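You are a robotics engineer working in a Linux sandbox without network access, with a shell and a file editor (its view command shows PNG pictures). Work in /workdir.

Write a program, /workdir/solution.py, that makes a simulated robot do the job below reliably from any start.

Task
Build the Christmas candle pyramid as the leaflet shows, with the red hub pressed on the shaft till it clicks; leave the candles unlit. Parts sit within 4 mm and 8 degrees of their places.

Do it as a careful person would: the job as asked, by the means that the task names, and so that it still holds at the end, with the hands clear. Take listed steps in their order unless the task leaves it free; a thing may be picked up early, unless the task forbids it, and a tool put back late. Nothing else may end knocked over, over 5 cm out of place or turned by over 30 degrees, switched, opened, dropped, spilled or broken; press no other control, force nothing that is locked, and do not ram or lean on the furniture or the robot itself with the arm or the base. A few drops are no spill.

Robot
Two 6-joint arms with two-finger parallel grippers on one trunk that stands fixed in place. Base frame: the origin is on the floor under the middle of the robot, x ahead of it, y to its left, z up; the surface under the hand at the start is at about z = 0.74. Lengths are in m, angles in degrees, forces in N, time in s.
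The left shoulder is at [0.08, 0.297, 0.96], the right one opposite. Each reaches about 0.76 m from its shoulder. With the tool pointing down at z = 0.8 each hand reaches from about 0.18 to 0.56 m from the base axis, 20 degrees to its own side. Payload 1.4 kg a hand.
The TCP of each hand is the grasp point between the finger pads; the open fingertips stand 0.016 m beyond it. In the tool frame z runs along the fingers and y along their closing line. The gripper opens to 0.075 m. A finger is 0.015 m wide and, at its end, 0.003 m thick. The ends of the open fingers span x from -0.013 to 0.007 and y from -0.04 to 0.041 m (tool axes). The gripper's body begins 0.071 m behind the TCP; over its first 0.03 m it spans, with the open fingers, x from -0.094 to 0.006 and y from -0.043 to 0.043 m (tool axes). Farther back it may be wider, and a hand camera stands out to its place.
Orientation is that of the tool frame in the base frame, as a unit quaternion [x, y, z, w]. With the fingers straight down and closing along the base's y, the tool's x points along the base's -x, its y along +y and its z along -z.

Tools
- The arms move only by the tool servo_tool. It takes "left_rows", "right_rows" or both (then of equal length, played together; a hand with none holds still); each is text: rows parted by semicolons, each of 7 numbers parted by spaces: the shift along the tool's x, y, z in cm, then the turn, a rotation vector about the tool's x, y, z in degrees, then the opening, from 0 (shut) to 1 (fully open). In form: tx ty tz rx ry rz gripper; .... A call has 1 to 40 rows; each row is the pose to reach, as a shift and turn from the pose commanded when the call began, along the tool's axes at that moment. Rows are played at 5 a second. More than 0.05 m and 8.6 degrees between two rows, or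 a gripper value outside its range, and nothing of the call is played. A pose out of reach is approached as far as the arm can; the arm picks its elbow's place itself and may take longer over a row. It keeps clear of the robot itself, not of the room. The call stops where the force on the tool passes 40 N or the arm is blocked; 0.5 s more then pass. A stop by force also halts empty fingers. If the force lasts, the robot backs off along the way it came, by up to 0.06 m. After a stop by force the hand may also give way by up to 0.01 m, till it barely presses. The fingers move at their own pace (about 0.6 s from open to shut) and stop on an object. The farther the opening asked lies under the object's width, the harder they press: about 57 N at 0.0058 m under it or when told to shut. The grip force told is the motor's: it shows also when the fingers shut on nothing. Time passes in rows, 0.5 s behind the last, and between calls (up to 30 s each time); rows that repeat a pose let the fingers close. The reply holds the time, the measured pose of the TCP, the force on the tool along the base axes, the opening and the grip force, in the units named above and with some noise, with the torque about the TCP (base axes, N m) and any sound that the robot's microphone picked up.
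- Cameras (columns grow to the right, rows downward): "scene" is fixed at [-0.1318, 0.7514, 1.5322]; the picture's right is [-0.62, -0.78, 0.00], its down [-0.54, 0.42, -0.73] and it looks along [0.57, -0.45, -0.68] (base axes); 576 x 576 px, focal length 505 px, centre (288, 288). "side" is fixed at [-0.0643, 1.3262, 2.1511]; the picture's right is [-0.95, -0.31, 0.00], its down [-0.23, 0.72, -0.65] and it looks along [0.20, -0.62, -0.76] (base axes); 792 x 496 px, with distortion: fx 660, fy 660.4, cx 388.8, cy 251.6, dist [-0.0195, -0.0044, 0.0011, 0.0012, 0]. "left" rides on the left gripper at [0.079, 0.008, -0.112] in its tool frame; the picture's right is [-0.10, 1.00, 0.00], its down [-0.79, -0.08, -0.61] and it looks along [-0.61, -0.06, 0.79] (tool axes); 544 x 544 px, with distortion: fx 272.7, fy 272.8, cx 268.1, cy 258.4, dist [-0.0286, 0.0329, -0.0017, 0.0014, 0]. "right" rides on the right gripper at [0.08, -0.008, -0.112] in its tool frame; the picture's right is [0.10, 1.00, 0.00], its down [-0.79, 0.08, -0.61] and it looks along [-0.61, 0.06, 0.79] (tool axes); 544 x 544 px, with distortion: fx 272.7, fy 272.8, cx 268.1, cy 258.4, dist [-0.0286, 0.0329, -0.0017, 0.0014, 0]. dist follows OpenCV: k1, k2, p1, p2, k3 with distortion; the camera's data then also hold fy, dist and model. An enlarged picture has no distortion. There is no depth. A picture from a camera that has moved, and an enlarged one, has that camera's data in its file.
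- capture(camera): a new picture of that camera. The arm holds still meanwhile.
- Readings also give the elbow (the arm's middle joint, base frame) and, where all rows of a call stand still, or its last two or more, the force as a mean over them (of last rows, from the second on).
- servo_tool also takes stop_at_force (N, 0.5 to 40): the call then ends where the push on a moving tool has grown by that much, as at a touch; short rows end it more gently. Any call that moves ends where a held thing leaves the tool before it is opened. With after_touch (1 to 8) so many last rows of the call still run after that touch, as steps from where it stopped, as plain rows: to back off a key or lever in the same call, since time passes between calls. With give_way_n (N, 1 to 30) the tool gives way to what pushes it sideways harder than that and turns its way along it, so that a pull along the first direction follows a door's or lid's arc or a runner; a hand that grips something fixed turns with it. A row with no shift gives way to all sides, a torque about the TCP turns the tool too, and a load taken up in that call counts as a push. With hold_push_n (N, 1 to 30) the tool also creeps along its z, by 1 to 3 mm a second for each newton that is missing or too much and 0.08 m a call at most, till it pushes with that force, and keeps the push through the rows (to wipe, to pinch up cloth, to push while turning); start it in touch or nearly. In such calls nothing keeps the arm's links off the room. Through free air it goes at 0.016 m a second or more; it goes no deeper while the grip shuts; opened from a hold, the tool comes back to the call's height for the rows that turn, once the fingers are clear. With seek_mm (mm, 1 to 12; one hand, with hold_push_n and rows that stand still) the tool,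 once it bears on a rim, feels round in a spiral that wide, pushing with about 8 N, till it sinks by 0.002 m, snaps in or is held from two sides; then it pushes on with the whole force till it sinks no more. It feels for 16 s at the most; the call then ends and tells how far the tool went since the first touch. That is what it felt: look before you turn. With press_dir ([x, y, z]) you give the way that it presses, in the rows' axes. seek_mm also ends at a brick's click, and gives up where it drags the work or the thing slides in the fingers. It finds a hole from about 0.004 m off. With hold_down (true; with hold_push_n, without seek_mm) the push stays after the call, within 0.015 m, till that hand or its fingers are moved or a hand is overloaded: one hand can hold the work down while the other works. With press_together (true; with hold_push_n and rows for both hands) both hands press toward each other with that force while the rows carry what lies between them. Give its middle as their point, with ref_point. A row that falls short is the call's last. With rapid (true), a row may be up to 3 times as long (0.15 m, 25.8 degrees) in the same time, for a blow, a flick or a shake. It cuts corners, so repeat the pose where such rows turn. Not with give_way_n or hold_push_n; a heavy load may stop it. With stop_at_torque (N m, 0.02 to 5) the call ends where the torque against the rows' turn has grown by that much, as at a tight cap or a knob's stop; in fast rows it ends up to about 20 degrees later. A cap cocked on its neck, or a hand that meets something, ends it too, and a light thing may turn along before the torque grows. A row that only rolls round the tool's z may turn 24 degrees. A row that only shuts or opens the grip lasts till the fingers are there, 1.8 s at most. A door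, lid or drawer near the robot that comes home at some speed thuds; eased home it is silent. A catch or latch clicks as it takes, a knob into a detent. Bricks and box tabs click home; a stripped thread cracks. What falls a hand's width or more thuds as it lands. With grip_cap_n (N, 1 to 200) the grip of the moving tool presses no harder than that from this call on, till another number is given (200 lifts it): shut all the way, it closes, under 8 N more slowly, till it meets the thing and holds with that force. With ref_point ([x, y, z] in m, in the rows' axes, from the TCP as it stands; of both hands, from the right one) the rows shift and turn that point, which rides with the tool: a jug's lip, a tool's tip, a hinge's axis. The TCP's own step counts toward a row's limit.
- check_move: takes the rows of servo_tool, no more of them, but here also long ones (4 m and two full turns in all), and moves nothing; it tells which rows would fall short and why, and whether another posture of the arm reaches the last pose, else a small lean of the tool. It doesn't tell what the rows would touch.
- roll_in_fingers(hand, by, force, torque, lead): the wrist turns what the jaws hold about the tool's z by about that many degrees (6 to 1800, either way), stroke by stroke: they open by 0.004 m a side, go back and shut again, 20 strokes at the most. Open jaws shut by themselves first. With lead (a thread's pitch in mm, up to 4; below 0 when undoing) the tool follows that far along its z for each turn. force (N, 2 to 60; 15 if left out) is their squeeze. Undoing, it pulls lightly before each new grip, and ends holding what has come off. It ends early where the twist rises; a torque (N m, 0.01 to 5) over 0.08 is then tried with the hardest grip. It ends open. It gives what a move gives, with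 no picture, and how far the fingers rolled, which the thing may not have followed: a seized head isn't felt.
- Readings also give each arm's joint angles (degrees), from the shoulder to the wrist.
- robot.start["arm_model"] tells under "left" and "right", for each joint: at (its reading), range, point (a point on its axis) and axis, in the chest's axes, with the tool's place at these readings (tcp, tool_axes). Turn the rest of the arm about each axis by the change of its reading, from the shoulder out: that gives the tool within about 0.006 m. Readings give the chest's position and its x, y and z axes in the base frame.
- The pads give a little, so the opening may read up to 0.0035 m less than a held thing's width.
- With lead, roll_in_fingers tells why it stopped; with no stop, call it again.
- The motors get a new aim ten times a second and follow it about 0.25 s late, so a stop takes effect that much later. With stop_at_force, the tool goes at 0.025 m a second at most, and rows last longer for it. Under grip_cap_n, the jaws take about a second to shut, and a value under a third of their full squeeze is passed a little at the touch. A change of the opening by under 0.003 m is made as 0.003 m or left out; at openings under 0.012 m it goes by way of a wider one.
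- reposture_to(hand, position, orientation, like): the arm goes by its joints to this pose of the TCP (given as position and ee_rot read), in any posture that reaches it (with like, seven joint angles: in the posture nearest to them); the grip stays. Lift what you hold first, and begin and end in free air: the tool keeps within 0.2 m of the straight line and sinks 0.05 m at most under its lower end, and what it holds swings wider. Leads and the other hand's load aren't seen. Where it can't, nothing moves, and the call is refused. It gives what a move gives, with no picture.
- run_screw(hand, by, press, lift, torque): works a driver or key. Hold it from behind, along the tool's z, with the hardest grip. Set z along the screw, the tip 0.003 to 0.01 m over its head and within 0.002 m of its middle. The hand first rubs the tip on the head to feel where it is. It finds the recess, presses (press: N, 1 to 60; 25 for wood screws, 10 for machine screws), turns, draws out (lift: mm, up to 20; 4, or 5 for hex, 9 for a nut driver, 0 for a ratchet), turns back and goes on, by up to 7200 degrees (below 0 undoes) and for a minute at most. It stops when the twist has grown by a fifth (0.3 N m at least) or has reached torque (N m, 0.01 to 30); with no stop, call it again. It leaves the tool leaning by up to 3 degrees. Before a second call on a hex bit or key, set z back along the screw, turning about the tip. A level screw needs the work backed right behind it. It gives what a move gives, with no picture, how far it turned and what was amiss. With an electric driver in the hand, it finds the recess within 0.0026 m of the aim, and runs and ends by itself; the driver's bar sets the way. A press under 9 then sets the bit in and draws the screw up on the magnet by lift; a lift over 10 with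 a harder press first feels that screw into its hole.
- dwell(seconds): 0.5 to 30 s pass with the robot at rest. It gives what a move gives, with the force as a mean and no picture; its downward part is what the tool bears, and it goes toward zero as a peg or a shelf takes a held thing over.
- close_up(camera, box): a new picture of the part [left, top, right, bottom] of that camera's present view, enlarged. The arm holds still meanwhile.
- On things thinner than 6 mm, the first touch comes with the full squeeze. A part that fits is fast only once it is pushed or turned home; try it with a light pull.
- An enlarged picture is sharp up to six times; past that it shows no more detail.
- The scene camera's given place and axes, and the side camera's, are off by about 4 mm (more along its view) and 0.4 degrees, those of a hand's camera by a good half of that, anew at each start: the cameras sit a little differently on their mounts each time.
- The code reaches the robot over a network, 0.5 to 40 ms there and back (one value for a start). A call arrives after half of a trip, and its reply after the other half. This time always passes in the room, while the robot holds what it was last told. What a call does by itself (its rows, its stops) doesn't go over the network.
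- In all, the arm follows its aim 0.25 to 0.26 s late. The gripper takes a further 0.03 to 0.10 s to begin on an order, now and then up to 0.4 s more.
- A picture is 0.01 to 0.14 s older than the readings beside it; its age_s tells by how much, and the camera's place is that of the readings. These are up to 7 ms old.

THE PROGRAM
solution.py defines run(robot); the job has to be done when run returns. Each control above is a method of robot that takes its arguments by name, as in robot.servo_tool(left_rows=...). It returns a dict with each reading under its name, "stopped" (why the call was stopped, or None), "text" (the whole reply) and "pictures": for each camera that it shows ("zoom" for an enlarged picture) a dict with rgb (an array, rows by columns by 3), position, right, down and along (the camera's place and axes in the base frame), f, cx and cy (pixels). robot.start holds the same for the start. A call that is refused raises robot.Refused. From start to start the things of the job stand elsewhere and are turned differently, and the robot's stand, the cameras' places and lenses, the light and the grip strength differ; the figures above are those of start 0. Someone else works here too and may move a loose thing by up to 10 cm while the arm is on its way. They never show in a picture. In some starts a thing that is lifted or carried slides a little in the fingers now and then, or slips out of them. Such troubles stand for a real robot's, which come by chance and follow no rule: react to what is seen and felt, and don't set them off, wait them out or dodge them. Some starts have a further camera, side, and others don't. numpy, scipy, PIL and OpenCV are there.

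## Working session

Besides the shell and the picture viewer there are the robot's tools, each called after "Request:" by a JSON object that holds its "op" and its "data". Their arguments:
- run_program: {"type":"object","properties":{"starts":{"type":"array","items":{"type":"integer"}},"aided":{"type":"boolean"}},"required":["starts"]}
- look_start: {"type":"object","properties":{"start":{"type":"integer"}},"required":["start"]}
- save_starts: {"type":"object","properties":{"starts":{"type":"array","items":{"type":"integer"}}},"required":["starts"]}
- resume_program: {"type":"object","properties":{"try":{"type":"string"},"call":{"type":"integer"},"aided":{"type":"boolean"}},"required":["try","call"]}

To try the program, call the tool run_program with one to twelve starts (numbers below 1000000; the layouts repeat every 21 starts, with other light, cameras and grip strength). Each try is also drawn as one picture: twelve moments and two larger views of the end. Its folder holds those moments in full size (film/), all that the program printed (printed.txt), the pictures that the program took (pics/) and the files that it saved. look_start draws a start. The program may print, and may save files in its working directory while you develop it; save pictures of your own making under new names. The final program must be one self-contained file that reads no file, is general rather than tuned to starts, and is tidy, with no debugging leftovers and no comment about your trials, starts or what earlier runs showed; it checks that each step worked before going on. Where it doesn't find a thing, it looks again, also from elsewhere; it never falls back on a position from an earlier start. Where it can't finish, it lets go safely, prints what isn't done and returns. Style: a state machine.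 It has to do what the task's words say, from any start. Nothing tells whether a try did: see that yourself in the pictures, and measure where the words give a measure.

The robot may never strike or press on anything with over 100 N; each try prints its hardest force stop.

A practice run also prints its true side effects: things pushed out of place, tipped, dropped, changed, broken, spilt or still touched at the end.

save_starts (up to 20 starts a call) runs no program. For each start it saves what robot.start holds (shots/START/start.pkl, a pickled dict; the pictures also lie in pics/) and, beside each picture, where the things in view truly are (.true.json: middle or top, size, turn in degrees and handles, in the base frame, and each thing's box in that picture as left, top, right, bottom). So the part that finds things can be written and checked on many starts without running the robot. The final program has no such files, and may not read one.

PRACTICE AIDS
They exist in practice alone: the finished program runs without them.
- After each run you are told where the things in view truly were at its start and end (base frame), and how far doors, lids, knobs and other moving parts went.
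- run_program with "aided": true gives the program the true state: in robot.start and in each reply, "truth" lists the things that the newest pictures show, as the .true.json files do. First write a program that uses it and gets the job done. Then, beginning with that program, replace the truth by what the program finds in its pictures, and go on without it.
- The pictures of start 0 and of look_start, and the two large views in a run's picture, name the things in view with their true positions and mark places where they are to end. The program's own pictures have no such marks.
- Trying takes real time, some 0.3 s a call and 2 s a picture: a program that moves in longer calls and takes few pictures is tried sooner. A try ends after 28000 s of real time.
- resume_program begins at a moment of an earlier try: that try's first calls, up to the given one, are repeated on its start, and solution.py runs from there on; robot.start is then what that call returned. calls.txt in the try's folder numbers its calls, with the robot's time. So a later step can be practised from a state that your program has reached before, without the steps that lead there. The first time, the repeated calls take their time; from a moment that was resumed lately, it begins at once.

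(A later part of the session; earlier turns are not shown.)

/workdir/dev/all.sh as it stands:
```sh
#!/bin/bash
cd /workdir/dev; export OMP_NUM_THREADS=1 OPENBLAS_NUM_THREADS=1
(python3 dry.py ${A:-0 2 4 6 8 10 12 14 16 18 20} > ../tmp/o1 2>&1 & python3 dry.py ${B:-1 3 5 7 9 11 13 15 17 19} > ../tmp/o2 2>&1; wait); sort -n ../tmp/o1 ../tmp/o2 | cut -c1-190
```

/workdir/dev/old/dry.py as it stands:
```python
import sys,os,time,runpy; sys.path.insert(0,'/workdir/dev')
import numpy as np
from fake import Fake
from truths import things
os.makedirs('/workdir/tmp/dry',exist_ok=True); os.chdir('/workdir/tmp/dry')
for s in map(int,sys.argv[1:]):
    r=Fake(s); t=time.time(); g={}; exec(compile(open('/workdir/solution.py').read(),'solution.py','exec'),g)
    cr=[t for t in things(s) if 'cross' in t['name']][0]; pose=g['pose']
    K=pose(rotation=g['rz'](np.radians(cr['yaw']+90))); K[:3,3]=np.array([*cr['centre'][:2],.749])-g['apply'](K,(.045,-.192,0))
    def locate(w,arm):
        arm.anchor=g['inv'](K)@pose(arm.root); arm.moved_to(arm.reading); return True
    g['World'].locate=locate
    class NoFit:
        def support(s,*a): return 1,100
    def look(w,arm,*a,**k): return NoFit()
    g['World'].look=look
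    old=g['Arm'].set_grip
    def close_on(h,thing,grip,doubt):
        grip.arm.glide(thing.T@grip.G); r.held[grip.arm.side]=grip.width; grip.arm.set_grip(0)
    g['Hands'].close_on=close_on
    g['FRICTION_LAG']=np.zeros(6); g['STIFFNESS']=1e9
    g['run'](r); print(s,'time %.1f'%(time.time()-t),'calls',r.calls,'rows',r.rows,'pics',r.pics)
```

```bash
cd /workdir; cat src/i_grips.py
```

```text
# ---------------------------------------------------------------------------------------------
# Choosing grips: which hand takes a part how, and whether it has to be handed over on the way.
# Scores are lengths, about the room that a grip leaves; 0 or less means that it won't do.
# ---------------------------------------------------------------------------------------------

BACK_OFF = 35 * MM
TAKE_GAP, LEAVE_GAP = 16 * MM, 9 * MM
GOOD = 4.5 * MM
MOST_PUSH = 30
SCORE = operator.attrgetter('score')
Grip = collections.namedtuple('Grip', 'arm G width opening score index')
Route = collections.namedtuple('Route', 'score thing grips posture turn')
NO_ROUTE = Route(0, None, [], None, 0)


def softened(scores):
    """Keeps poor scores in their order and above 0."""
    return 0.7 * MM * np.logaddexp(0, scores / (0.7 * MM))


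def rate(space, T, openings, lift, watch=None, least=1.5 * MM):
    """Scores hand poses by reach and clearance, there, backed off and lifted. The camera should see watch."""
    arm = space.arm
    q, room = arm.angles(np.array([T, T @ pose((0, 0, -BACK_OFF)), shifted(T, EZ * lift)]))
    room, lean = room.min(0), np.arccos(np.clip(-T[:, 2, 2], -1, 1))
    fine = room > 0.04
    if watch is not None:
        seen = apply(inv(T @ arm.camera.local), watch)
        fine &= (np.abs(seen[:, :2]) < 0.8 * seen[:, 2:]).all(1)
    clear = np.where(fine, 9 * MM, least)
    for opening, stage in itertools.product(np.unique(openings[fine]), q):
        i = np.flatnonzero((openings == opening) & (clear > least))
        clear[i] = np.minimum(clear[i], space.clearance(stage[i], opening))
    comfort = 4 * np.minimum(room / 0.25, 1) - 5 * np.maximum(lean - 45 * DEG, 0) - 2 * np.abs(q[0, :, 4]) ** 2
    return np.where(clear > least, softened(clear + comfort * MM), 0)


def both(a, b):
    return np.where(np.minimum(a, b) > 0, np.minimum(a, b) * 0.8 + (a + b) * 0.1, 0)


def less(scores, costs):
    return np.where(scores > 0, softened(scores - costs), 0)


def buried(world, thing):
    """Whether lifting the thing would lift another."""
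    skins = [apply(other.T, other.shape.skin) for other in world.things if other is not thing and other not in thing.chain()]
    points = apply(inv(shifted(thing.T, np.outer((10, 18, 26), EZ) * MM)), np.vstack(skins))
    return thing.shape.distance(points).min() < -0.5 * MM


def grip_of(arm, kind, scores, i, gap=TAKE_GAP):
    return Grip(arm, kind.grasps[i], kind.widths[i], kind.widths[i] + gap, scores[i], i)


class Meetings:
    """Finds postures in which one hand can take a thing from the other."""

    def __init__(self, world, thing):
        self.world, self.thing = world, thing
        self.spaces = {arm: world.space(arm, [thing], alone=True) for arm in world.arms}
        self.offers = {}
        for arm in world.arms:
            side = np.sign(arm.root[1])
            axes = tool_axes(*(grid.ravel() * DEG for grid in np.meshgrid(
                -side * np.arange(-30, 121, 30), np.arange(0, 101, 20), np.arange(-120, 121, 30))))
            nearest = max(0.34, inv(arm.stand)[0, 3] - 0.19)
            spots = vec(*itertools.product((nearest, nearest + 0.07), (-0.06, 0.06), (0.85, 0.92, 0.99)))
            T = (arm.stand @ pose(spots[:, None], axes)).reshape(-1, 4, 4)
            q, room = arm.angles(T)
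            self.offers[arm] = T[room > 0.15], q[room > 0.15], room[room > 0.15]

    def apart(self, a, b):
        """The gap between the hands, the second on its way in; none if a camera comes near the other hand's body."""
        points = hand_points(a.arm, a.width + LEAVE_GAP, 'skin')
        ways = [inv(b.G @ pose((0, 0, -b_back))) @ a.G @ pose((0, 0, -a_back))
                for a_back, b_back in ((0, 0), (0.015, 0), (0, 0.015), (BACK_OFF, 0), (0, BACK_OFF))]
        points = apply(np.float32(ways), np.float32(points))
        palm, stalk = np.cumsum([len(solid.shape.skin) for solid in a.arm.solids()[:2]])
        cameras = (b.arm.hand.shape.distance(points[:, palm:stalk]),
                   b.arm.stalk.shape.distance(points[:, :stalk] - np.float32(b.arm.stalk.local[:3, 3])))
        return hand_distance(b.arm, points, b.opening).min() * (min(map(np.min, cameras)) > FAR - MM)

    def find(self, a, b):
        """The score and the posture of the giver, for the giver's grip a and the taker's b."""
        a = a._replace(G=self.thing.kind.squared(a.G, a.width))
        apart = self.apart(a, b)
        if apart < 5 * MM:
            return 0, None
        T, q, room = self.offers[a.arm]
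        taker = T @ inv(a.G) @ b.G
        r, other_room = b.arm.angles(np.array([taker, taker @ pose((0, 0, -BACK_OFF))]))
        room = np.minimum(room, other_room.min(0))
        merit = np.minimum(room, 0.3) - 0.1 * (q[:, 4] ** 2 + r[0, :, 4] ** 2) - 0.5 * T[:, 2, 3] - 0.05 * (T[:, 2, 2] + taker[:, 2, 2])
        order = np.argsort(-merit)
        order = order[room[order] > 0.1][:36]
        for i in np.array_split(order, 3) if len(order) else ():
            clear = np.min([
                self.spaces[a.arm].clearance(q[i], a.width + LEAVE_GAP, (self.thing.shape, inv(a.G))),
                self.spaces[b.arm].clearance(r[0, i], b.opening),
                self.spaces[b.arm].clearance(r[1, i], b.opening),
                *arms_apart(hull(a.arm, q[i], a.width + LEAVE_GAP), hull(b.arm, r[:, i], b.opening)) - 3 * MM], 0)
            if (clear > 13 * MM).any():
                best = i[np.argmax(clear > 13 * MM)]
                return min(apart - 2 * MM, 9 * MM) + 4 * MM * min(room[best] / 0.25, 1), q[best]
        return 0, None


class Router:
    """Finds the grips that bring one of some like things into one of some seats.
    The seats come round to the hand if the pivot, which carries them, is first turned.
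    In a tight place the fingers open less, and may graze what lies beside the thing."""

    def __init__(self, world, things, seats, pivot, earlier, tight=False):
        self.gap, self.least = (LEAVE_GAP, -1.5 * MM) if tight else (TAKE_GAP, 1.5 * MM)
        self.earlier = [grip.index for grip in earlier.grips if grip.index is not None]
        self.world, self.things, self.seats, self.pivot = world, things, seats, pivot
        self.kind, self.holder = things[0].kind, world.holder(things[0])
        self.taking, self.leaving = functools.cache(self.taking), functools.cache(self.leaving)

    def taking(self, arm, thing):
        """A score for each of the kind's grasps, to pick the thing up. Askew ones would jam it in a slot."""
        kind, space = self.kind, self.world.space(arm, [thing], alone=True)
        scores = rate(space, thing.T @ kind.grasps, kind.widths + self.gap, 25 * MM, least=self.least)
        return scores * (kind.square | (thing.T[2, 2] < 0.97) | (thing.T[2, 3] < 4 * MM))

    def after(self, turn, arm, skip):
        """The room for a hand, and the poses of the seats, once the pivot has been turned."""
        before = self.pivot.local
        self.pivot.local = before @ pose(rotation=rz(turn))
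        space, places = self.world.space(arm, skip, alone=True), [seat.T for seat in self.seats]
        self.pivot.local = before
        return space, places

    def spoils(self, route):
        """Whether a route's turn would get in the way of its first grip."""
        grip = route.grips[0]
        space = self.after(route.turn, grip.arm, [route.thing])[0]
        return rate(space, route.thing.T @ grip.G[None], vec(grip.opening), 25 * MM, least=-1.5 * MM)[0] < 0.9 * route.score

    def placing(self, arm, G, widths, turn):
        """Scores for grasps at each of the seats. A paddle that is held by its blade can't be pushed in."""
        space, places = self.after(turn, arm, self.things if len(self.things) == 1 else [])
        scores = np.array([rate(space, T @ G, widths + LEAVE_GAP, seat.depth + seat.rise, T[:3, 3]) for seat, T in zip(self.seats, places)])
        hidden = np.array([seat.hidden(apply(G, arm.camera.local[:3, 3])) for seat in self.seats])
        return less(scores * ~self.kind.by_blade(widths), (5 * hidden + (1.5 + abs(turn) if turn else 0)) * MM)

    def leaving(self, arm, turn):
        """A score for each of the kind's grasps, to put the thing into the best of the seats."""
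        kind = self.kind
        scores = self.placing(arm, kind.squared(kind.grasps, kind.widths), kind.widths, turn).max(0)
        alike = scores.reshape(-1, len(kind.likes), len(kind.spins) // len(kind.likes))
        return np.broadcast_to(alike.max(1, keepdims=True), alike.shape).ravel()

    def seating(self, turn):
        """For the thing in the hand: the best score, its seat and the hand's pose there."""
        G = self.kind.likes @ inv(self.holder.held.local)
        scores = self.placing(self.holder, G, np.full(len(G), self.holder.width), turn)
        k, i = np.unravel_index((scores * self.world.rng.uniform(0.97, 1, scores.shape)).argmax(), scores.shape)
        return scores[k, i], self.seats[k], self.seats[k].T @ G[i]

    def direct(self, turns):
        """The best route in one hand."""
        if self.holder:
            return max((Route(self.seating(turn)[0], self.holder.held, [], None, turn) for turn in turns), key=SCORE)
        best = NO_ROUTE
        for arm, thing, turn in itertools.product(self.world.arms, self.things, turns):
            if self.taking(arm, thing).any():
                scores = less(both(self.taking(arm, thing), self.leaving(arm, turn)), self.kind.costs)
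                i = (scores * self.world.rng.uniform(0.95 if not thing.failures else 0.6, 1, len(scores))).argmax()
                best = max(best, Route(scores[i], thing, [grip_of(arm, self.kind, scores, i, self.gap)], None, turn), key=SCORE)
        return best

    def sample(self, arm, scores, count, gap=TAKE_GAP):
        """The grips of the earlier route and some varied others, the better ones the likelier."""
        scores = less(scores, self.kind.costs)
        lots = scores / (1.5 * MM) + self.world.rng.gumbel(size=len(scores)) + 99 * np.isin(np.arange(len(scores)), self.earlier)
        order = np.argsort(-lots)
        return [grip_of(arm, self.kind, scores, i, gap) for i in order[scores[order] > 0][:count]]

    def passing(self, passes, turns):
        """The best route with so many passes from hand to hand. Its posture is the giver's at the first."""
        world, kind, holder, best = self.world, self.kind, self.holder, NO_ROUTE
        for thing, first in itertools.product(self.things, [holder] if holder else world.arms):
            if best.score > GOOD or not (holder or self.taking(first, thing).any()):
                continue
            meetings, last = Meetings(world, thing), world.other(first) if passes % 2 else first
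            ends = np.array([self.leaving(last, turn) for turn in turns])
            givers = ([Grip(first, inv(thing.local), first.width, None, 13 * MM, None)] if holder else
                      self.sample(first, self.taking(first, thing), 12, self.gap))
            takers = self.sample(last, ends.max(0) * kind.square, (300 if passes == 1 else 30) if holder else 16)
            middles = self.sample(world.other(first), 13 * MM * kind.square, 150)
            known = {}
            for chain in sorted(itertools.product(givers, *[middles] * (passes - 1), takers), key=lambda chain: -min(map(SCORE, chain))):
                score = min(map(SCORE, chain))
                if best.score and score <= best.score + 0.7 * MM:
                    break
                for a, b in zip(chain, chain[1:]):
                    if score > best.score:
                        if (id(a), id(b)) not in known:
                            known[id(a), id(b)] = meetings.find(a, b)
                        score = min(score, known[id(a), id(b)][0])
                if score > best.score:
                    best = Route(score, thing, chain, known[id(chain[0]), id(chain[1])][1], turns[ends[:, chain[-1].index].argmax()])
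        return best

    def best(self, turns, good):
        """The simplest route that is good enough, or else the best, unless a simpler one is about as good."""
        best = NO_ROUTE
        for passes, some in itertools.product((0, 1, 2), ([0.0], [0.0] + turns)[:1 + bool(turns)]):
            if best.score < max(good - passes * MM, 1e-6):
                route = self.passing(passes, some) if passes else self.direct(some)
                best = route if route.score > 1.25 * best.score else best
        return best


def steering(carrier, turn, shift):
    """The motion that turns a carrier about its upright axis and shifts it."""
    return shifted(turned(pose(), rz(turn), carrier.T[:3, 3]), shift)


def stroke(world, handles, carrier, turn, shift):
    """The handle and the grip on it that take a free hand farthest through such a motion, and the share that they do."""
    best = (0, 0, None, None)
    count = math.ceil(max(abs(turn) / SPIN, norm(shift) / (10 * MM)))
    for handle, arm in itertools.product(handles, [arm for arm in world.arms if not arm.held]):
        if best[:2] > (1, GOOD):
            break
        kind = handle.kind
        T, costs = handle.T @ kind.grasps, 2 * kind.costs
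        scores = rate(world.space(arm, [handle], alone=True), T, kind.widths + TAKE_GAP, 0) * kind.square
        space = world.space(arm, world.riders(carrier), alone=True)
        for k in range(1, count + 1):
            i = np.flatnonzero(scores > 3 * MM)
            if len(i):
                moved = steering(carrier, turn * k / count, shift * k / count) @ T[i]
                scores[i] = np.minimum(scores[i], rate(space, moved, kind.widths[i] + LEAVE_GAP, 0))
                j = np.argmax(np.where(scores > 3 * MM, scores * world.rng.uniform(0.9, 1, len(scores)) - costs, -1))
                if scores[j] > 3 * MM and (k / count, scores[j] - costs[j]) > best[:2]:
                    best = k / count, scores[j] - costs[j], handle, grip_of(arm, kind, scores, j)
    return best[2], best[3], best[0]


def pressing_grip(world, thing):
    """The grip on a thing's best hold in which a push down bends the soft wrist least."""
    kind, best = thing.kind, (0, None)
    for arm in world.arms:
        T = thing.T @ kind.grasps
        scores = rate(world.space(arm, [thing], alone=True), T, kind.widths + TAKE_GAP, 0)
        for i in np.flatnonzero((scores > 0) & (kind.widths == kind.widths[0])):
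            q = arm.angles(T[i])[0]
            lead = arm.lead(q, -EZ * MOST_PUSH)
            if arm.angles(arm.pose_at(q + lead))[1] > 0:
                merit = softened(scores[i]) ** 0.3 / (norm(lead[3:]) + 4 * DEG)
                best = max(best, (merit, grip_of(arm, kind, scores, i)), key=operator.itemgetter(0))
    return best[1]


def resting_pose(world, arm):
    """A pose of the hand in which the held thing lies as low as it can, just above a free spot of the tray,
    and would roll along the table rather than off it."""
    thing, space = arm.held, world.space(arm, alone=True)
    axes = tool_axes(*(grid.ravel() * DEG for grid in np.meshgrid(np.arange(-90, 91, 30), np.arange(-15, 76, 10), np.arange(-90, 91, 45))))
    turns = pose(rotation=axes) @ thing.local
    lowest, middle = apply(turns, thing.shape.corners)[..., 2].min(1), apply(turns, thing.shape.centre)
    spots = vec(*itertools.product(np.arange(-160, 41, 25), np.arange(-320, 321, 32), [2])) * MM
    openness = np.minimum(norm(spots[:, None, :2] - thinned(space.cloud, 10 * MM)[:, :2]).min(1) - thing.shape.radius, 40 * MM)
    spots, openness = (column[np.argsort(-openness)[:60]] for column in (spots, openness))
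    T = pose(spots[:, None] - with_z(middle[:, :2], 0) - np.outer(lowest, EZ), axes).reshape(-1, 4, 4)
    q, room = arm.angles(np.array([T, shifted(T, EZ * 20 * MM), T @ pose((0, 0, -BACK_OFF))]))
    rolling = 12 * MM * np.abs(turns[:, 1, 2]) + 0.1 * np.abs(spots[:, :1] + 60 * MM)
    cost = (middle[:, 2] - lowest - 0.3 * openness[:, None] + rolling).ravel() + 5 * MM * T[:, 2, 2] + 2 * MM / np.maximum(room.min(0), 1e-3)
    order = np.argsort(cost)
    for some in np.array_split(order[room.min(0)[order] > 0.05][:3000], 100):
        some = some[space.clearance(q[0, some], arm.width + LEAVE_GAP) > 2 * MM]
        some = some[space.clearance(q[1, some], arm.width, arm.load()) > 12 * MM]
        if len(some):
            return T[some[0]]
    raise NoWay('no free spot on the tray')
```

```bash
cd /workdir; (A="0 4 8 12 16" B="1 7 11 13 19" timeout 570 dev/all.sh)
```

```text
0 kit 502 212 seated 20 over 3 steer 6 calls 490 pics 644 82s None 
1 kit 460 11 seated 20 over 5 steer 5 calls 496 pics 650 101s None 
4 kit 566 61 seated 20 over 5 steer 10 calls 538 pics 684 72s None 
7 kit 522 155 seated 20 over 2 steer 5 calls 474 pics 628 48s None 
8 kit 556 6 seated 20 over 3 steer 4 calls 471 pics 630 53s None 
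11 kit 512 159 seated 20 over 1 steer 4 calls 452 pics 612 39s None 
12 kit 513 166 seated 20 over 4 steer 5 calls 485 pics 642 62s None 
13 kit 566 126 seated 20 over 5 steer 5 calls 498 pics 652 74s None 
16 kit 571 5 seated 20 over 8 steer 5 calls 522 pics 674 97s None 
19 kit 587 55 seated 20 over 4 steer 10 calls 533 pics 678 103s None 
```

```bash
cd /workdir; cat src/f_arm.py src/g_plan.py
```

```text
# ---------------------------------------------------------------------------------------------
# An arm. Its readings are off by some millimetres and degrees, so a Kalman filter learns from
# the hand camera where it stands, and each joint's offset, sag and play.
# ---------------------------------------------------------------------------------------------

FULL_OPENING = 75 * MM
KIT_GUESS = vec(0.53, 0.11, 0.749)
STAND, OFFSET, SAG, PLAY, STRAY, DRIFT = (slice(a, b) for a, b in
                                          ((0, 6), (6, 12), (12, 18), (18, 24), (24, 30), (30, 33)))
ARM_DOUBT = np.concatenate([vec(20, 20, 6) * MM, vec(0.6, 0.8, 2.5) * DEG, vec(0.5, 1.5, 1.5, 2.5, 2.5, 2.5) * DEG,
                            vec(0, 0.15, 0.2, 0.8, 1.0, 0.5) * DEG, vec(0.07, 0.02, 0.02, 0.04, 0.06, 0.06) * DEG,
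                            vec(0.06, 0.05, 0.08, 0.12, 0.15, 0.15) * DEG, vec(0.6, 0.6, 0.6) * MM])
SLACK = vec(0.13, 0.1, 0.1, 0.1, 0.1, 0.1) * DEG
STIFFNESS = vec(120, 120, 120, 11, 11, 11)
FRICTION_LAG = vec(0.03, 0.03, 0.1, 0.25, 0.18, 0.18) * DEG
LINK_RADII = vec(42, 45, 48, 42, 40, 40, 40, 46, 41) * MM
LINK_MARGINS = vec(9, 9, 15, 24, 24, 22, 15, 8, 8) * MM


class Blocked(Exception):
    """A move ended before its goal."""


class Stopped(Blocked):
    """The robot has ended a move, and has given both arms new aims that it doesn't tell."""


class Short(Stopped):
    """The robot has found a pose out of its reach."""


class NoWay(Blocked):
    """A move was not begun, as it would not have been safe."""


def link_balls(root, q):
    """Centres of the balls of LINK_RADII that cover the arm from its shoulder to its wrist."""
    points, axes, _ = arm_frames(root, q)
    shoulder, elbow, knuckle, wrist = (points[..., k, :] for k in (1, 2, 3, 4))
    fore = rz(q[..., 0]) @ ry(q[..., 1] + q[..., 2])
    return np.stack([(shoulder + elbow) / 2, (shoulder + 3 * elbow) / 4, elbow]
                    + [elbow + fore @ (FOREARM * (share, 0, 0.95)) for share in (0.2, 0.4, 0.6, 0.8)]
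                    + [knuckle, wrist + axes[..., 4, :] * 0.068], -2)


class Arm:
    """news is the latest of the robot's replies. The place that it gives for the camera differs from
    that of the TCP by a warp of some millimetres; the first is nearer the truth, but rows go by the second.
    Each time that the robot finds it too near the other arm, its shyness grows."""

    def __init__(self, robot, side, news):
        self.robot, self.side, self.news, self.warp = robot, side, news, np.zeros(3)
        self.root = vec(0.06, 0.3 if side == 'left' else -0.3, 0.96)
        self.anchor = pose(self.root - KIT_GUESS)
        self.state, self.covariance = np.zeros(len(ARM_DOUBT)), np.diag(ARM_DOUBT ** 2)
        self.state[PLAY][0] = SLACK[0]
        self.command = self.read_pose(robot.start)
        self.reading = arm_angles(self.root, self.command)[0]
        self.play, self.shyness = np.zeros(6), 0.0
        self.mount = inv(self.command) @ camera_pose(robot.start['pictures'][side])
        self.lens = robot.start['pictures'][side]
        self.hand = Frame(pose(), None, palm_shape())
        self.camera = Frame(self.mount, self.hand)
        self.stalk = Frame(pose(self.mount[:3, 3]), self.hand, camera_shape())
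        self.fingers = [Frame(pose(), self.hand, finger_shape(sign)) for sign in (1, -1)]
        for frame in self.solids():
            frame.blur = 1.5 * MM
        self.grip, self.held, self.gain, self.strain, self.droop, self.clicks = 1.0, None, None, 0.0, np.zeros(3), 0
        self.take_in(robot.start)

    def solids(self):
        return [self.hand, self.stalk] + self.fingers

    def load(self):
        return self.held and (self.held.shape, self.held.local)

    def read_pose(self, reply):
        return pose(reply[self.side + '_position'], Rotation.from_quat(reply[self.side + '_ee_rot']).as_matrix())

    # ----- from readings to the world and back

    def footing(self, state=None):
        state = self.state if state is None else state
        return shifted(nudged(self.anchor, state[STAND]), state[DRIFT])

    @property
    def stand(self):
        """The robot's base frame."""
        return self.footing() @ pose(-self.root)

    def errors(self, q, play, state):
        points, axes, T = arm_frames(np.zeros(3), q)
        weights = ((points[..., 2, :], 4, 1), (points[..., 3, :], 7, 2), (apply(T, (-0.035, 0, -0.11)), 9, 5))
        torque = sum((np.cross(at[..., None, :] - points, -EZ * weight) * axes).sum(-1) * (np.arange(6) <= last)
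                     for at, weight, last in weights)
        return state[OFFSET] + state[STRAY] + state[SAG] * torque - state[PLAY] * play

    def true_pose(self, state):
        q = self.reading + self.errors(self.reading, self.play, state)
        return self.footing(state) @ arm_frames(np.zeros(3), q)[2]

    def angles(self, T):
        """The true joint angles for hand poses, and the room that is left to the joints' limits."""
        q, room = arm_angles(np.zeros(3), inv(self.footing()) @ T)
        told = q - self.state[OFFSET]
        return q, np.minimum(room, np.minimum(told - JOINT_LOW, JOINT_HIGH - told).min(-1))

    def pose_at(self, q):
        return self.footing() @ arm_frames(np.zeros(3), q)[2]

    def balls_at(self, q):
        return apply(self.footing(), link_balls(np.zeros(3), q))

    @property
    def q(self):
        return self.angles(self.hand.T)[0]

    def moved_to(self, reading):
        step = reading - self.reading
        self.reading, self.play = reading, np.clip(self.play + step / SLACK, -1, 1)
        keep = np.ones(len(self.state))
        keep[STRAY] = np.exp(-np.abs(step) / (4 * DEG) - norm(step) / (40 * DEG))
        keep[DRIFT] = math.exp(-norm(step) / (25 * DEG))
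        self.state = self.state * keep
        self.covariance = self.covariance * np.outer(keep, keep) + np.diag((1 - keep ** 2) * ARM_DOUBT ** 2)
        self.hand.local = self.true_pose(self.state)

    def take_in(self, reply):
        self.news.update(reply)
        self.moved_to(arm_angles(self.root - self.warp, self.read_pose(reply))[0])
        self.width = reply[self.side + '_gripper_width']
        self.force = self.stand[:3, :3] @ reply[self.side + '_contact_force']
        for finger, sign in zip(self.fingers, (1, -1)):
            finger.local = pose((0, sign * self.width / 2, 0))

    def doubt(self):
        """The covariance of the hand's pose. Under strain the arm bends by more than it reads."""
        self.expected = self.true_pose(self.state)
        self.slopes = np.column_stack([gap(self.expected, self.true_pose(self.state + step)) / 1e-5
                                       for step in np.eye(len(self.state)) * 1e-5])
        self.before = self.slopes @ self.covariance @ self.slopes.T + spread(0.15, 0.03) + spread(3, 0.6) * self.strain ** 2
        return self.before

    def forget(self):
        """The tray is loose, and a knock may have shifted it."""
        self.covariance[STAND, STAND] += spread((4, 4, 0), (0, 0, 0.6))

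    def learn(self, covariance):
        """Takes in a fit that began with doubt() and has left the hand with this covariance."""
        gain = self.covariance @ self.slopes.T @ np.linalg.inv(self.before)
        self.state = self.state + gain @ gap(self.expected, self.hand.local)
        self.covariance = self.covariance - gain @ (self.before - covariance) @ gain.T

    # ----- moving

    def send(self, readings):
        """Plays poses, given as the joint readings that they should bring, in calls of 40 rows."""
        poses = arm_frames(self.root - self.warp, np.array(readings))[2]
        for first in range(0, len(poses), 40):
            part = poses[first:first + 40]
            steps = inv(self.command) @ part
            rows = np.column_stack([steps[:, :3, 3] * 100, rotvec(steps[:, :3, :3]) / DEG, np.full(len(steps), self.grip)])
            text = ';'.join(' '.join('%.4f' % value for value in row) for row in rows)
            reply = self.robot.servo_tool(**{self.side + '_rows': text})
            self.command = part[-1]
            self.take_in(reply)
            self.clicks += any(sound in str(reply.get('heard')) for sound in ('snap', 'click'))
            if reply.get('heard'): log('   SOUND', reply['heard'])  # dev
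            if reply['stopped'] or 'out of reach' in reply['text']:
                self.command = self.read_pose(reply)
                self.shyness += 6 * MM * ('other arm' in reply['text'])
                raise Stopped(reply['stopped']) if reply['stopped'] else Short('the arm has fallen short')

    def settle(self):
        """Gives the arm a known aim: the pose that it reads."""
        reply = self.robot.dwell(seconds=0.5)
        position, orientation, like = (list(map(float, reply[self.side + name])) for name in ('_position', '_ee_rot', '_joint angles'))
        with contextlib.suppress(self.robot.Refused):
            after = self.robot.reposture_to(hand=self.side, position=position, orientation=orientation, like=like)
            log('   settle', self.side, gap(self.command, self.read_pose(reply)) / vec(MM, MM, MM, DEG, DEG, DEG), gap(self.read_pose(reply), self.read_pose(after)) / vec(MM, MM, MM, DEG, DEG, DEG), after['time_s'] - reply['time_s'], after['stopped'])
            self.command = self.read_pose(reply)
            self.take_in(after)

    def aim(self):
        return arm_angles(self.root - self.warp, self.command)[0]

    def lead(self, q, force):
        """How far the joints have to be told beyond a posture for the hand to push with a force there."""
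        points, axes, T = arm_frames(np.zeros(3), q)
        return (axes * np.cross(T[:3, 3] - points, self.footing()[:3, :3].T @ force)).sum(1) / STIFFNESS

    def follow(self, waypoints, speeds, force=np.zeros(3)):
        """Goes through true joint angles, each at its speed in metres a row, leading the friction."""
        readings, last, play = [self.aim()], self.q, self.play
        for q, speed in zip(waypoints, np.broadcast_to(speeds, len(waypoints))):
            play = np.clip(play + (q - last) / SLACK, -1, 1)
            self.due = q - self.errors(q, play, self.state)
            goal = self.due + FRICTION_LAG * play + self.lead(q, force)
            start, last = readings[-1], q
            for count in range(1, 400):
                stretch = start + (goal - start) * np.linspace(0, 1, count + 1)[:, None]
                poses = arm_frames(self.root, stretch)[2]
                steps = inv(poses[:-1]) @ poses[1:]
                if max(norm(steps[:, :3, 3]).max() / speed, norm(rotvec(steps[:, :3, :3])).max() / (7.5 * DEG)) <= 1:
                    break
            readings += list(stretch[1:])
        self.send(readings[1:])

    def shortfall(self):
        """By its own readings, how far the hand has stopped from where it was last sent."""
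        now, due = self.pose_at(np.array([self.reading, self.due]))
        return due[:3, 3] - now[:3, 3]

    def reach(self, poses):
        """Joint angles for poses that lie no nearer to the joints' limits than is safe, or than the present one."""
        q, room = self.angles(np.array(poses))
        if room.min() < min(-0.03, self.angles(self.hand.T)[1] - 0.01):
            raise NoWay('out of reach')
        return q

    def line(self, T):
        """Joint angles along the straight way to a pose."""
        step = gap(self.hand.T, T)
        count = 1 + int(max(norm(step[:3]) / (20 * MM), norm(step[3:]) / (7 * DEG)))
        return self.reach([nudged(self.hand.T, step * (k + 1) / count) for k in range(count)])

    def glide(self, T, speed):
        self.follow(self.line(T), speed)

    def creep(self, poses, push=0.0):
        """Goes slowly through poses that lie close together, allowing for the droop, and pushes down."""
        self.follow(self.reach(shifted(np.array(poses), self.droop)), 4 * MM, -EZ * push)

    def hover(self, T):
        """Creeps to a pose in free air and learns how far the soft joints let the hand droop there."""
        for _ in range(3):
            self.creep(self.pose_at(self.line(T)))
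            miss = self.shortfall() - self.droop
            log('      hover', miss * 1000, 'droop', self.droop * 1000, 'warp', self.warp * 1000)
            self.droop = np.clip(self.droop + 0.4 * miss, -2.5 * MM, 2.5 * MM)
            if not 1.6 * MM < norm(miss * (1, 1, 0.6)) < 6 * MM:
                break

        self.grip = float(np.clip(opening / FULL_OPENING, 0, 1))
        self.send([self.aim()] * 2)

    # ----- pictures

    def snap(self, spot=None, radius=None):
        """A picture from the hand, or an enlarged one of what lies within radius of a spot."""
        if spot is None:
            picture = self.robot.capture(camera=self.side)['pictures'][self.side]
        else:
            whole = View(self.lens, self.camera)
            pixel, depth = whole.pixels(spot)
            half = int(np.clip(radius * whole.focal[0] / depth, whole.size[0] / 12 + 1, whole.size.min() / 2 - 1))
            left, top = (int(v) for v in np.clip(whole.distorted(pixel) - half, 0, whole.size - 2 * half))
            box = [left, top, left + 2 * half, top + 2 * half]
            picture = self.robot.close_up(camera=self.side, box=box)['pictures']['zoom']
        seen = camera_pose(picture) @ inv(self.mount)
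        self.warp = (seen - self.read_pose(self.news))[:3, 3]
        self.moved_to(arm_angles(self.root, seen)[0])
        return View(picture, self.camera, self.gain)


# ---------------------------------------------------------------------------------------------
# Planning: clearance from the room, the kit and the other arm; ways between postures.
# ---------------------------------------------------------------------------------------------

ROOM = vec(
    ((-212, -380, -99), (130, 380, -1.5)),     # tray, which a fingertip may just touch
    ((-999, -600, -999), (220, 600, -10.5)),   # table, likewise
    ((-310, -999, -99), (400, -570, 999)),     # armoire
    ((-999, 580, -99), (400, 999, 999)),       # left wall
    ((128, -450, 55), (400, 450, 105)),        # ledge under the leaflets
    ((155, -450, 55), (400, 450, 190)),        # leaflets
    ((170, -999, 190), (400, 999, 999)),
    ((30, -520, 497), (400, 520, 999)),        # shelf
    ((-110, 415, -9), (110, 600, 35)),         # cloths
    ((-230, -560, -9), (100, -392, 28))) * MM
RIMS = np.vstack([np.linspace(*ends, 150) for ends in vec(
    ((-212, -380, -1), (-212, 380, -1)), ((-212, -380, -1), (130, -380, -1)), ((-212, 380, -1), (130, 380, -1)),
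    ((128, -450, 55), (128, 450, 55)), ((128, -450, 105), (128, 450, 105)), ((155, -450, 190), (155, 450, 190))) * MM])
TRUNK = vec([(-0.4, -0.44, 0.84), (0.185, 0.44, 0.905)],
            [(0, 0.23, 0.9), (0.135, 0.37, 1.03)], [(0, -0.37, 0.9), (0.135, -0.23, 1.03)])


def box_distance(points, boxes):
    """From points (..., 3) to the nearest of some boxes, each given by two corners."""
    nearest = np.full(points.shape[:-1], 1.0)
    low, high = points.reshape(-1, 3).min(0) - 0.08, points.reshape(-1, 3).max(0) + 0.08
    for start, end in boxes[(boxes[:, 0] < high).all(1) & (boxes[:, 1] > low).all(1)]:
        out = np.maximum(start - points, points - end)
        nearest = np.minimum(nearest, norm(np.maximum(out, 0)) + np.minimum(out.max(-1), 0))
    return nearest


def hand_distance(arm, points, opening):
    """How far points, given in the tool's axes, lie from the fingers; the body counts as 3 mm larger."""
    folded = points.copy()
    folded[..., 1] = np.abs(points[..., 1]) - opening / 2
    body = np.minimum(arm.hand.shape.distance(points), arm.stalk.shape.distance(points - np.float32(arm.stalk.local[:3, 3])))
    return np.minimum(arm.fingers[0].shape.distance(folded), body - 3 * MM)


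def hand_points(arm, opening, which, load=None):
    """The skin or the corners of the hand and its load, in the tool's axes."""
    places = [np.zeros(3), arm.stalk.local[:3, 3], EY * opening / 2, -EY * opening / 2]
    points = [getattr(frame.shape, which) + place for frame, place in zip(arm.solids(), places)]
    return np.vstack(points + ([apply(load[1], getattr(load[0], which))] if load else []))


def hull(arm, q, opening, load=None):
    """The hand's corners, the arm's balls and their radii in some postures, as the robot itself takes them to be."""
    readings = q - arm.errors(q, 0, arm.state)
    return (apply(arm_frames(arm.root, readings)[2], hand_points(arm, opening, 'corners', load)),
            link_balls(arm.root, readings), LINK_RADII + LINK_MARGINS + arm.shyness)


def arms_apart(a, b):
    """The room between two hulls."""
    def between(points, other):
        return (norm(points[..., None, :] - other[1][..., None, :, :]) - other[2]).min(-1)

    return np.min([(between(a[1], b) - a[2]).min(-1), between(a[0], b).min(-1) - 11 * MM, between(b[0], a).min(-1) - 11 * MM], 0)


class Space:
    """What an arm has to keep clear of."""

    def __init__(self, arm, solids, other=None):
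        self.arm = arm
        self.other = other and hull(other, other.q, other.width)
        solids = list(solids) + (other.solids() if other else [])
        cloud = np.vstack([apply(solid.T, solid.shape.skin) for solid in solids])
        self.cloud = np.float32(cloud[(cloud[:, 2] > 0.5 * MM) | (box_distance(cloud, ROOM[:1]) > 2 * MM)])
        self.coarse = thinned(self.cloud[self.cloud[:, 2] > 30 * MM], 15 * MM)
        self.cloud = np.vstack([self.cloud, np.float32(RIMS)])

    def clearance(self, q, opening, load=None):
        """The least gap in each posture, up to FAR. load is a shape and its pose in the hand."""
        q = np.reshape(q, (-1, 6))
        return np.concatenate([self.gaps(q[k:k + 12], opening, load) for k in range(0, len(q), 12)] + [np.zeros(0)])

    def gaps(self, q, opening, load):
        arm = self.arm
        T, balls = arm.pose_at(q), arm.balls_at(q)
        corners = apply(T, hand_points(arm, opening, 'corners', load))
        gaps = [box_distance(corners, ROOM).min(1), (box_distance(balls, ROOM) - LINK_RADII).min(1),
                box_distance(apply(inv(arm.stand), corners), TRUNK).min(1) - 5 * MM,
                (box_distance(apply(inv(arm.stand), balls[:, 5:]), TRUNK) - LINK_RADII[5:]).min(1)]
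        if len(self.coarse):
            squares = (balls ** 2).sum(-1)[..., None] - 2 * balls @ self.coarse.T + (self.coarse ** 2).sum(1)
            gaps.append((np.sqrt(np.maximum(squares.min(2), 0)) - LINK_RADII).min(1) - 10 * MM)
        if self.other:
            gaps.append(arms_apart(hull(arm, q, opening, load), self.other))
        low, high = corners.min((0, 1)) - FAR, corners.max((0, 1)) + FAR
        near = self.cloud[((self.cloud > low) & (self.cloud < high)).all(1)]
        if len(near):
            gaps.append(hand_distance(arm, apply(np.float32(inv(T)), near), opening).min(1))
            if load:
                gaps.append(load[0].distance(apply(np.float32(inv(T @ load[1])), near)).min(1) - 2 * MM)
        return np.minimum(np.min(gaps, 0), FAR - 3 * MM)

    def way(self, start, goal, opening, load=None):
        """Postures that lead from start to goal, found by growing a tree from each; None if there are none.
        The longer the search takes, the less room it asks for."""
        arm, rng, ends = self.arm, np.random.default_rng(0), np.array([start, goal])
        at_ends = np.minimum(self.clearance(ends, opening, load), 14 * MM) - 1.5 * MM

        def marks(q):
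            return apply(arm.pose_at(q), vec((0, 0, 0), (0.09, 0, -0.12), (-0.04, 0, -0.2)))

        def apart(a, b):
            return norm(marks(a) - marks(b)).max(-1) + 0.06 * np.abs(a - b).max(-1)

        def advance(a, b, margin):
            """b if the straight way to it is free, or else a posture well short of what is in the way."""
            q = a + (b - a) * np.linspace(0, 1, 3 + int(apart(a, b) / (12 * MM)))[:, None]
            need = np.minimum(margin, (at_ends + apart(q[:, None], ends) / 8).min(1))
            for k in range(1, len(q), 6):
                tight = self.clearance(q[k:k + 6], opening, load) < need[k:k + 6]
                if tight.any():
                    return q[int((k + tight.argmax() - 1) * 0.7)]
            return b

        def grow(tree, target, margin):
            branch = tree[apart(np.array([branch[-1] for branch in tree]), target).argmin()]
            reached = advance(branch[-1], target, margin)
            if reached is target or apart(reached, branch[-1]) > 10 * MM:
                tree.append(branch + [reached])
                return tree[-1]
            return branch

        def targets(end):
            """Postures around an end and, in turn, ones that are drawn back from the work."""
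            yield end
            for size in itertools.cycle((0.04, 0.1, 0.06, 0.15)):
                T = arm.pose_at(end)
                step = (rng.normal(0, 0.5, 3) * (1, 1, 0) + EZ * rng.random() - T[:3, 2] * rng.random()) * size
                near = shifted(T, step)
                q = start + (goal - start) * rng.uniform(-0.1, 1.1) + rng.normal(0, 0.2, 6)
                q[1:3] += rng.uniform(-1, 0), rng.uniform(-0.4, 0.7)
                yield from (q for q, room in map(arm.angles, (near, arm.pose_at(q)))
                            if room > 0.02 and not (load and arm.pose_at(q)[0, 3] < min(TABLE_EDGE + 60 * MM, T[0, 3])))

        trees, sources = [[[start]], [[goal]]], [targets(start), targets(goal)]
        for k, margin in enumerate(np.repeat(vec(14, 8, 4, 1.5) * MM, (40, 60, 80, 150))):
            own = grow(trees[k % 2], next(sources[k % 2]), margin)
            other = grow(trees[1 - k % 2], own[-1], margin)
            if other[-1] is own[-1]:
                path = (own + other[-2::-1])[::-1 if k % 2 else 1]
                way = [0]
                while way[-1] < len(path) - 1:
                    way.append(next((i for i in range(len(path) - 1, way[-1] + 1, -1)
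                                     if advance(path[way[-1]], path[i], max(margin, 8 * MM)) is path[i]), way[-1] + 1))
                return np.array(path)[way[1:]]
        return None
```

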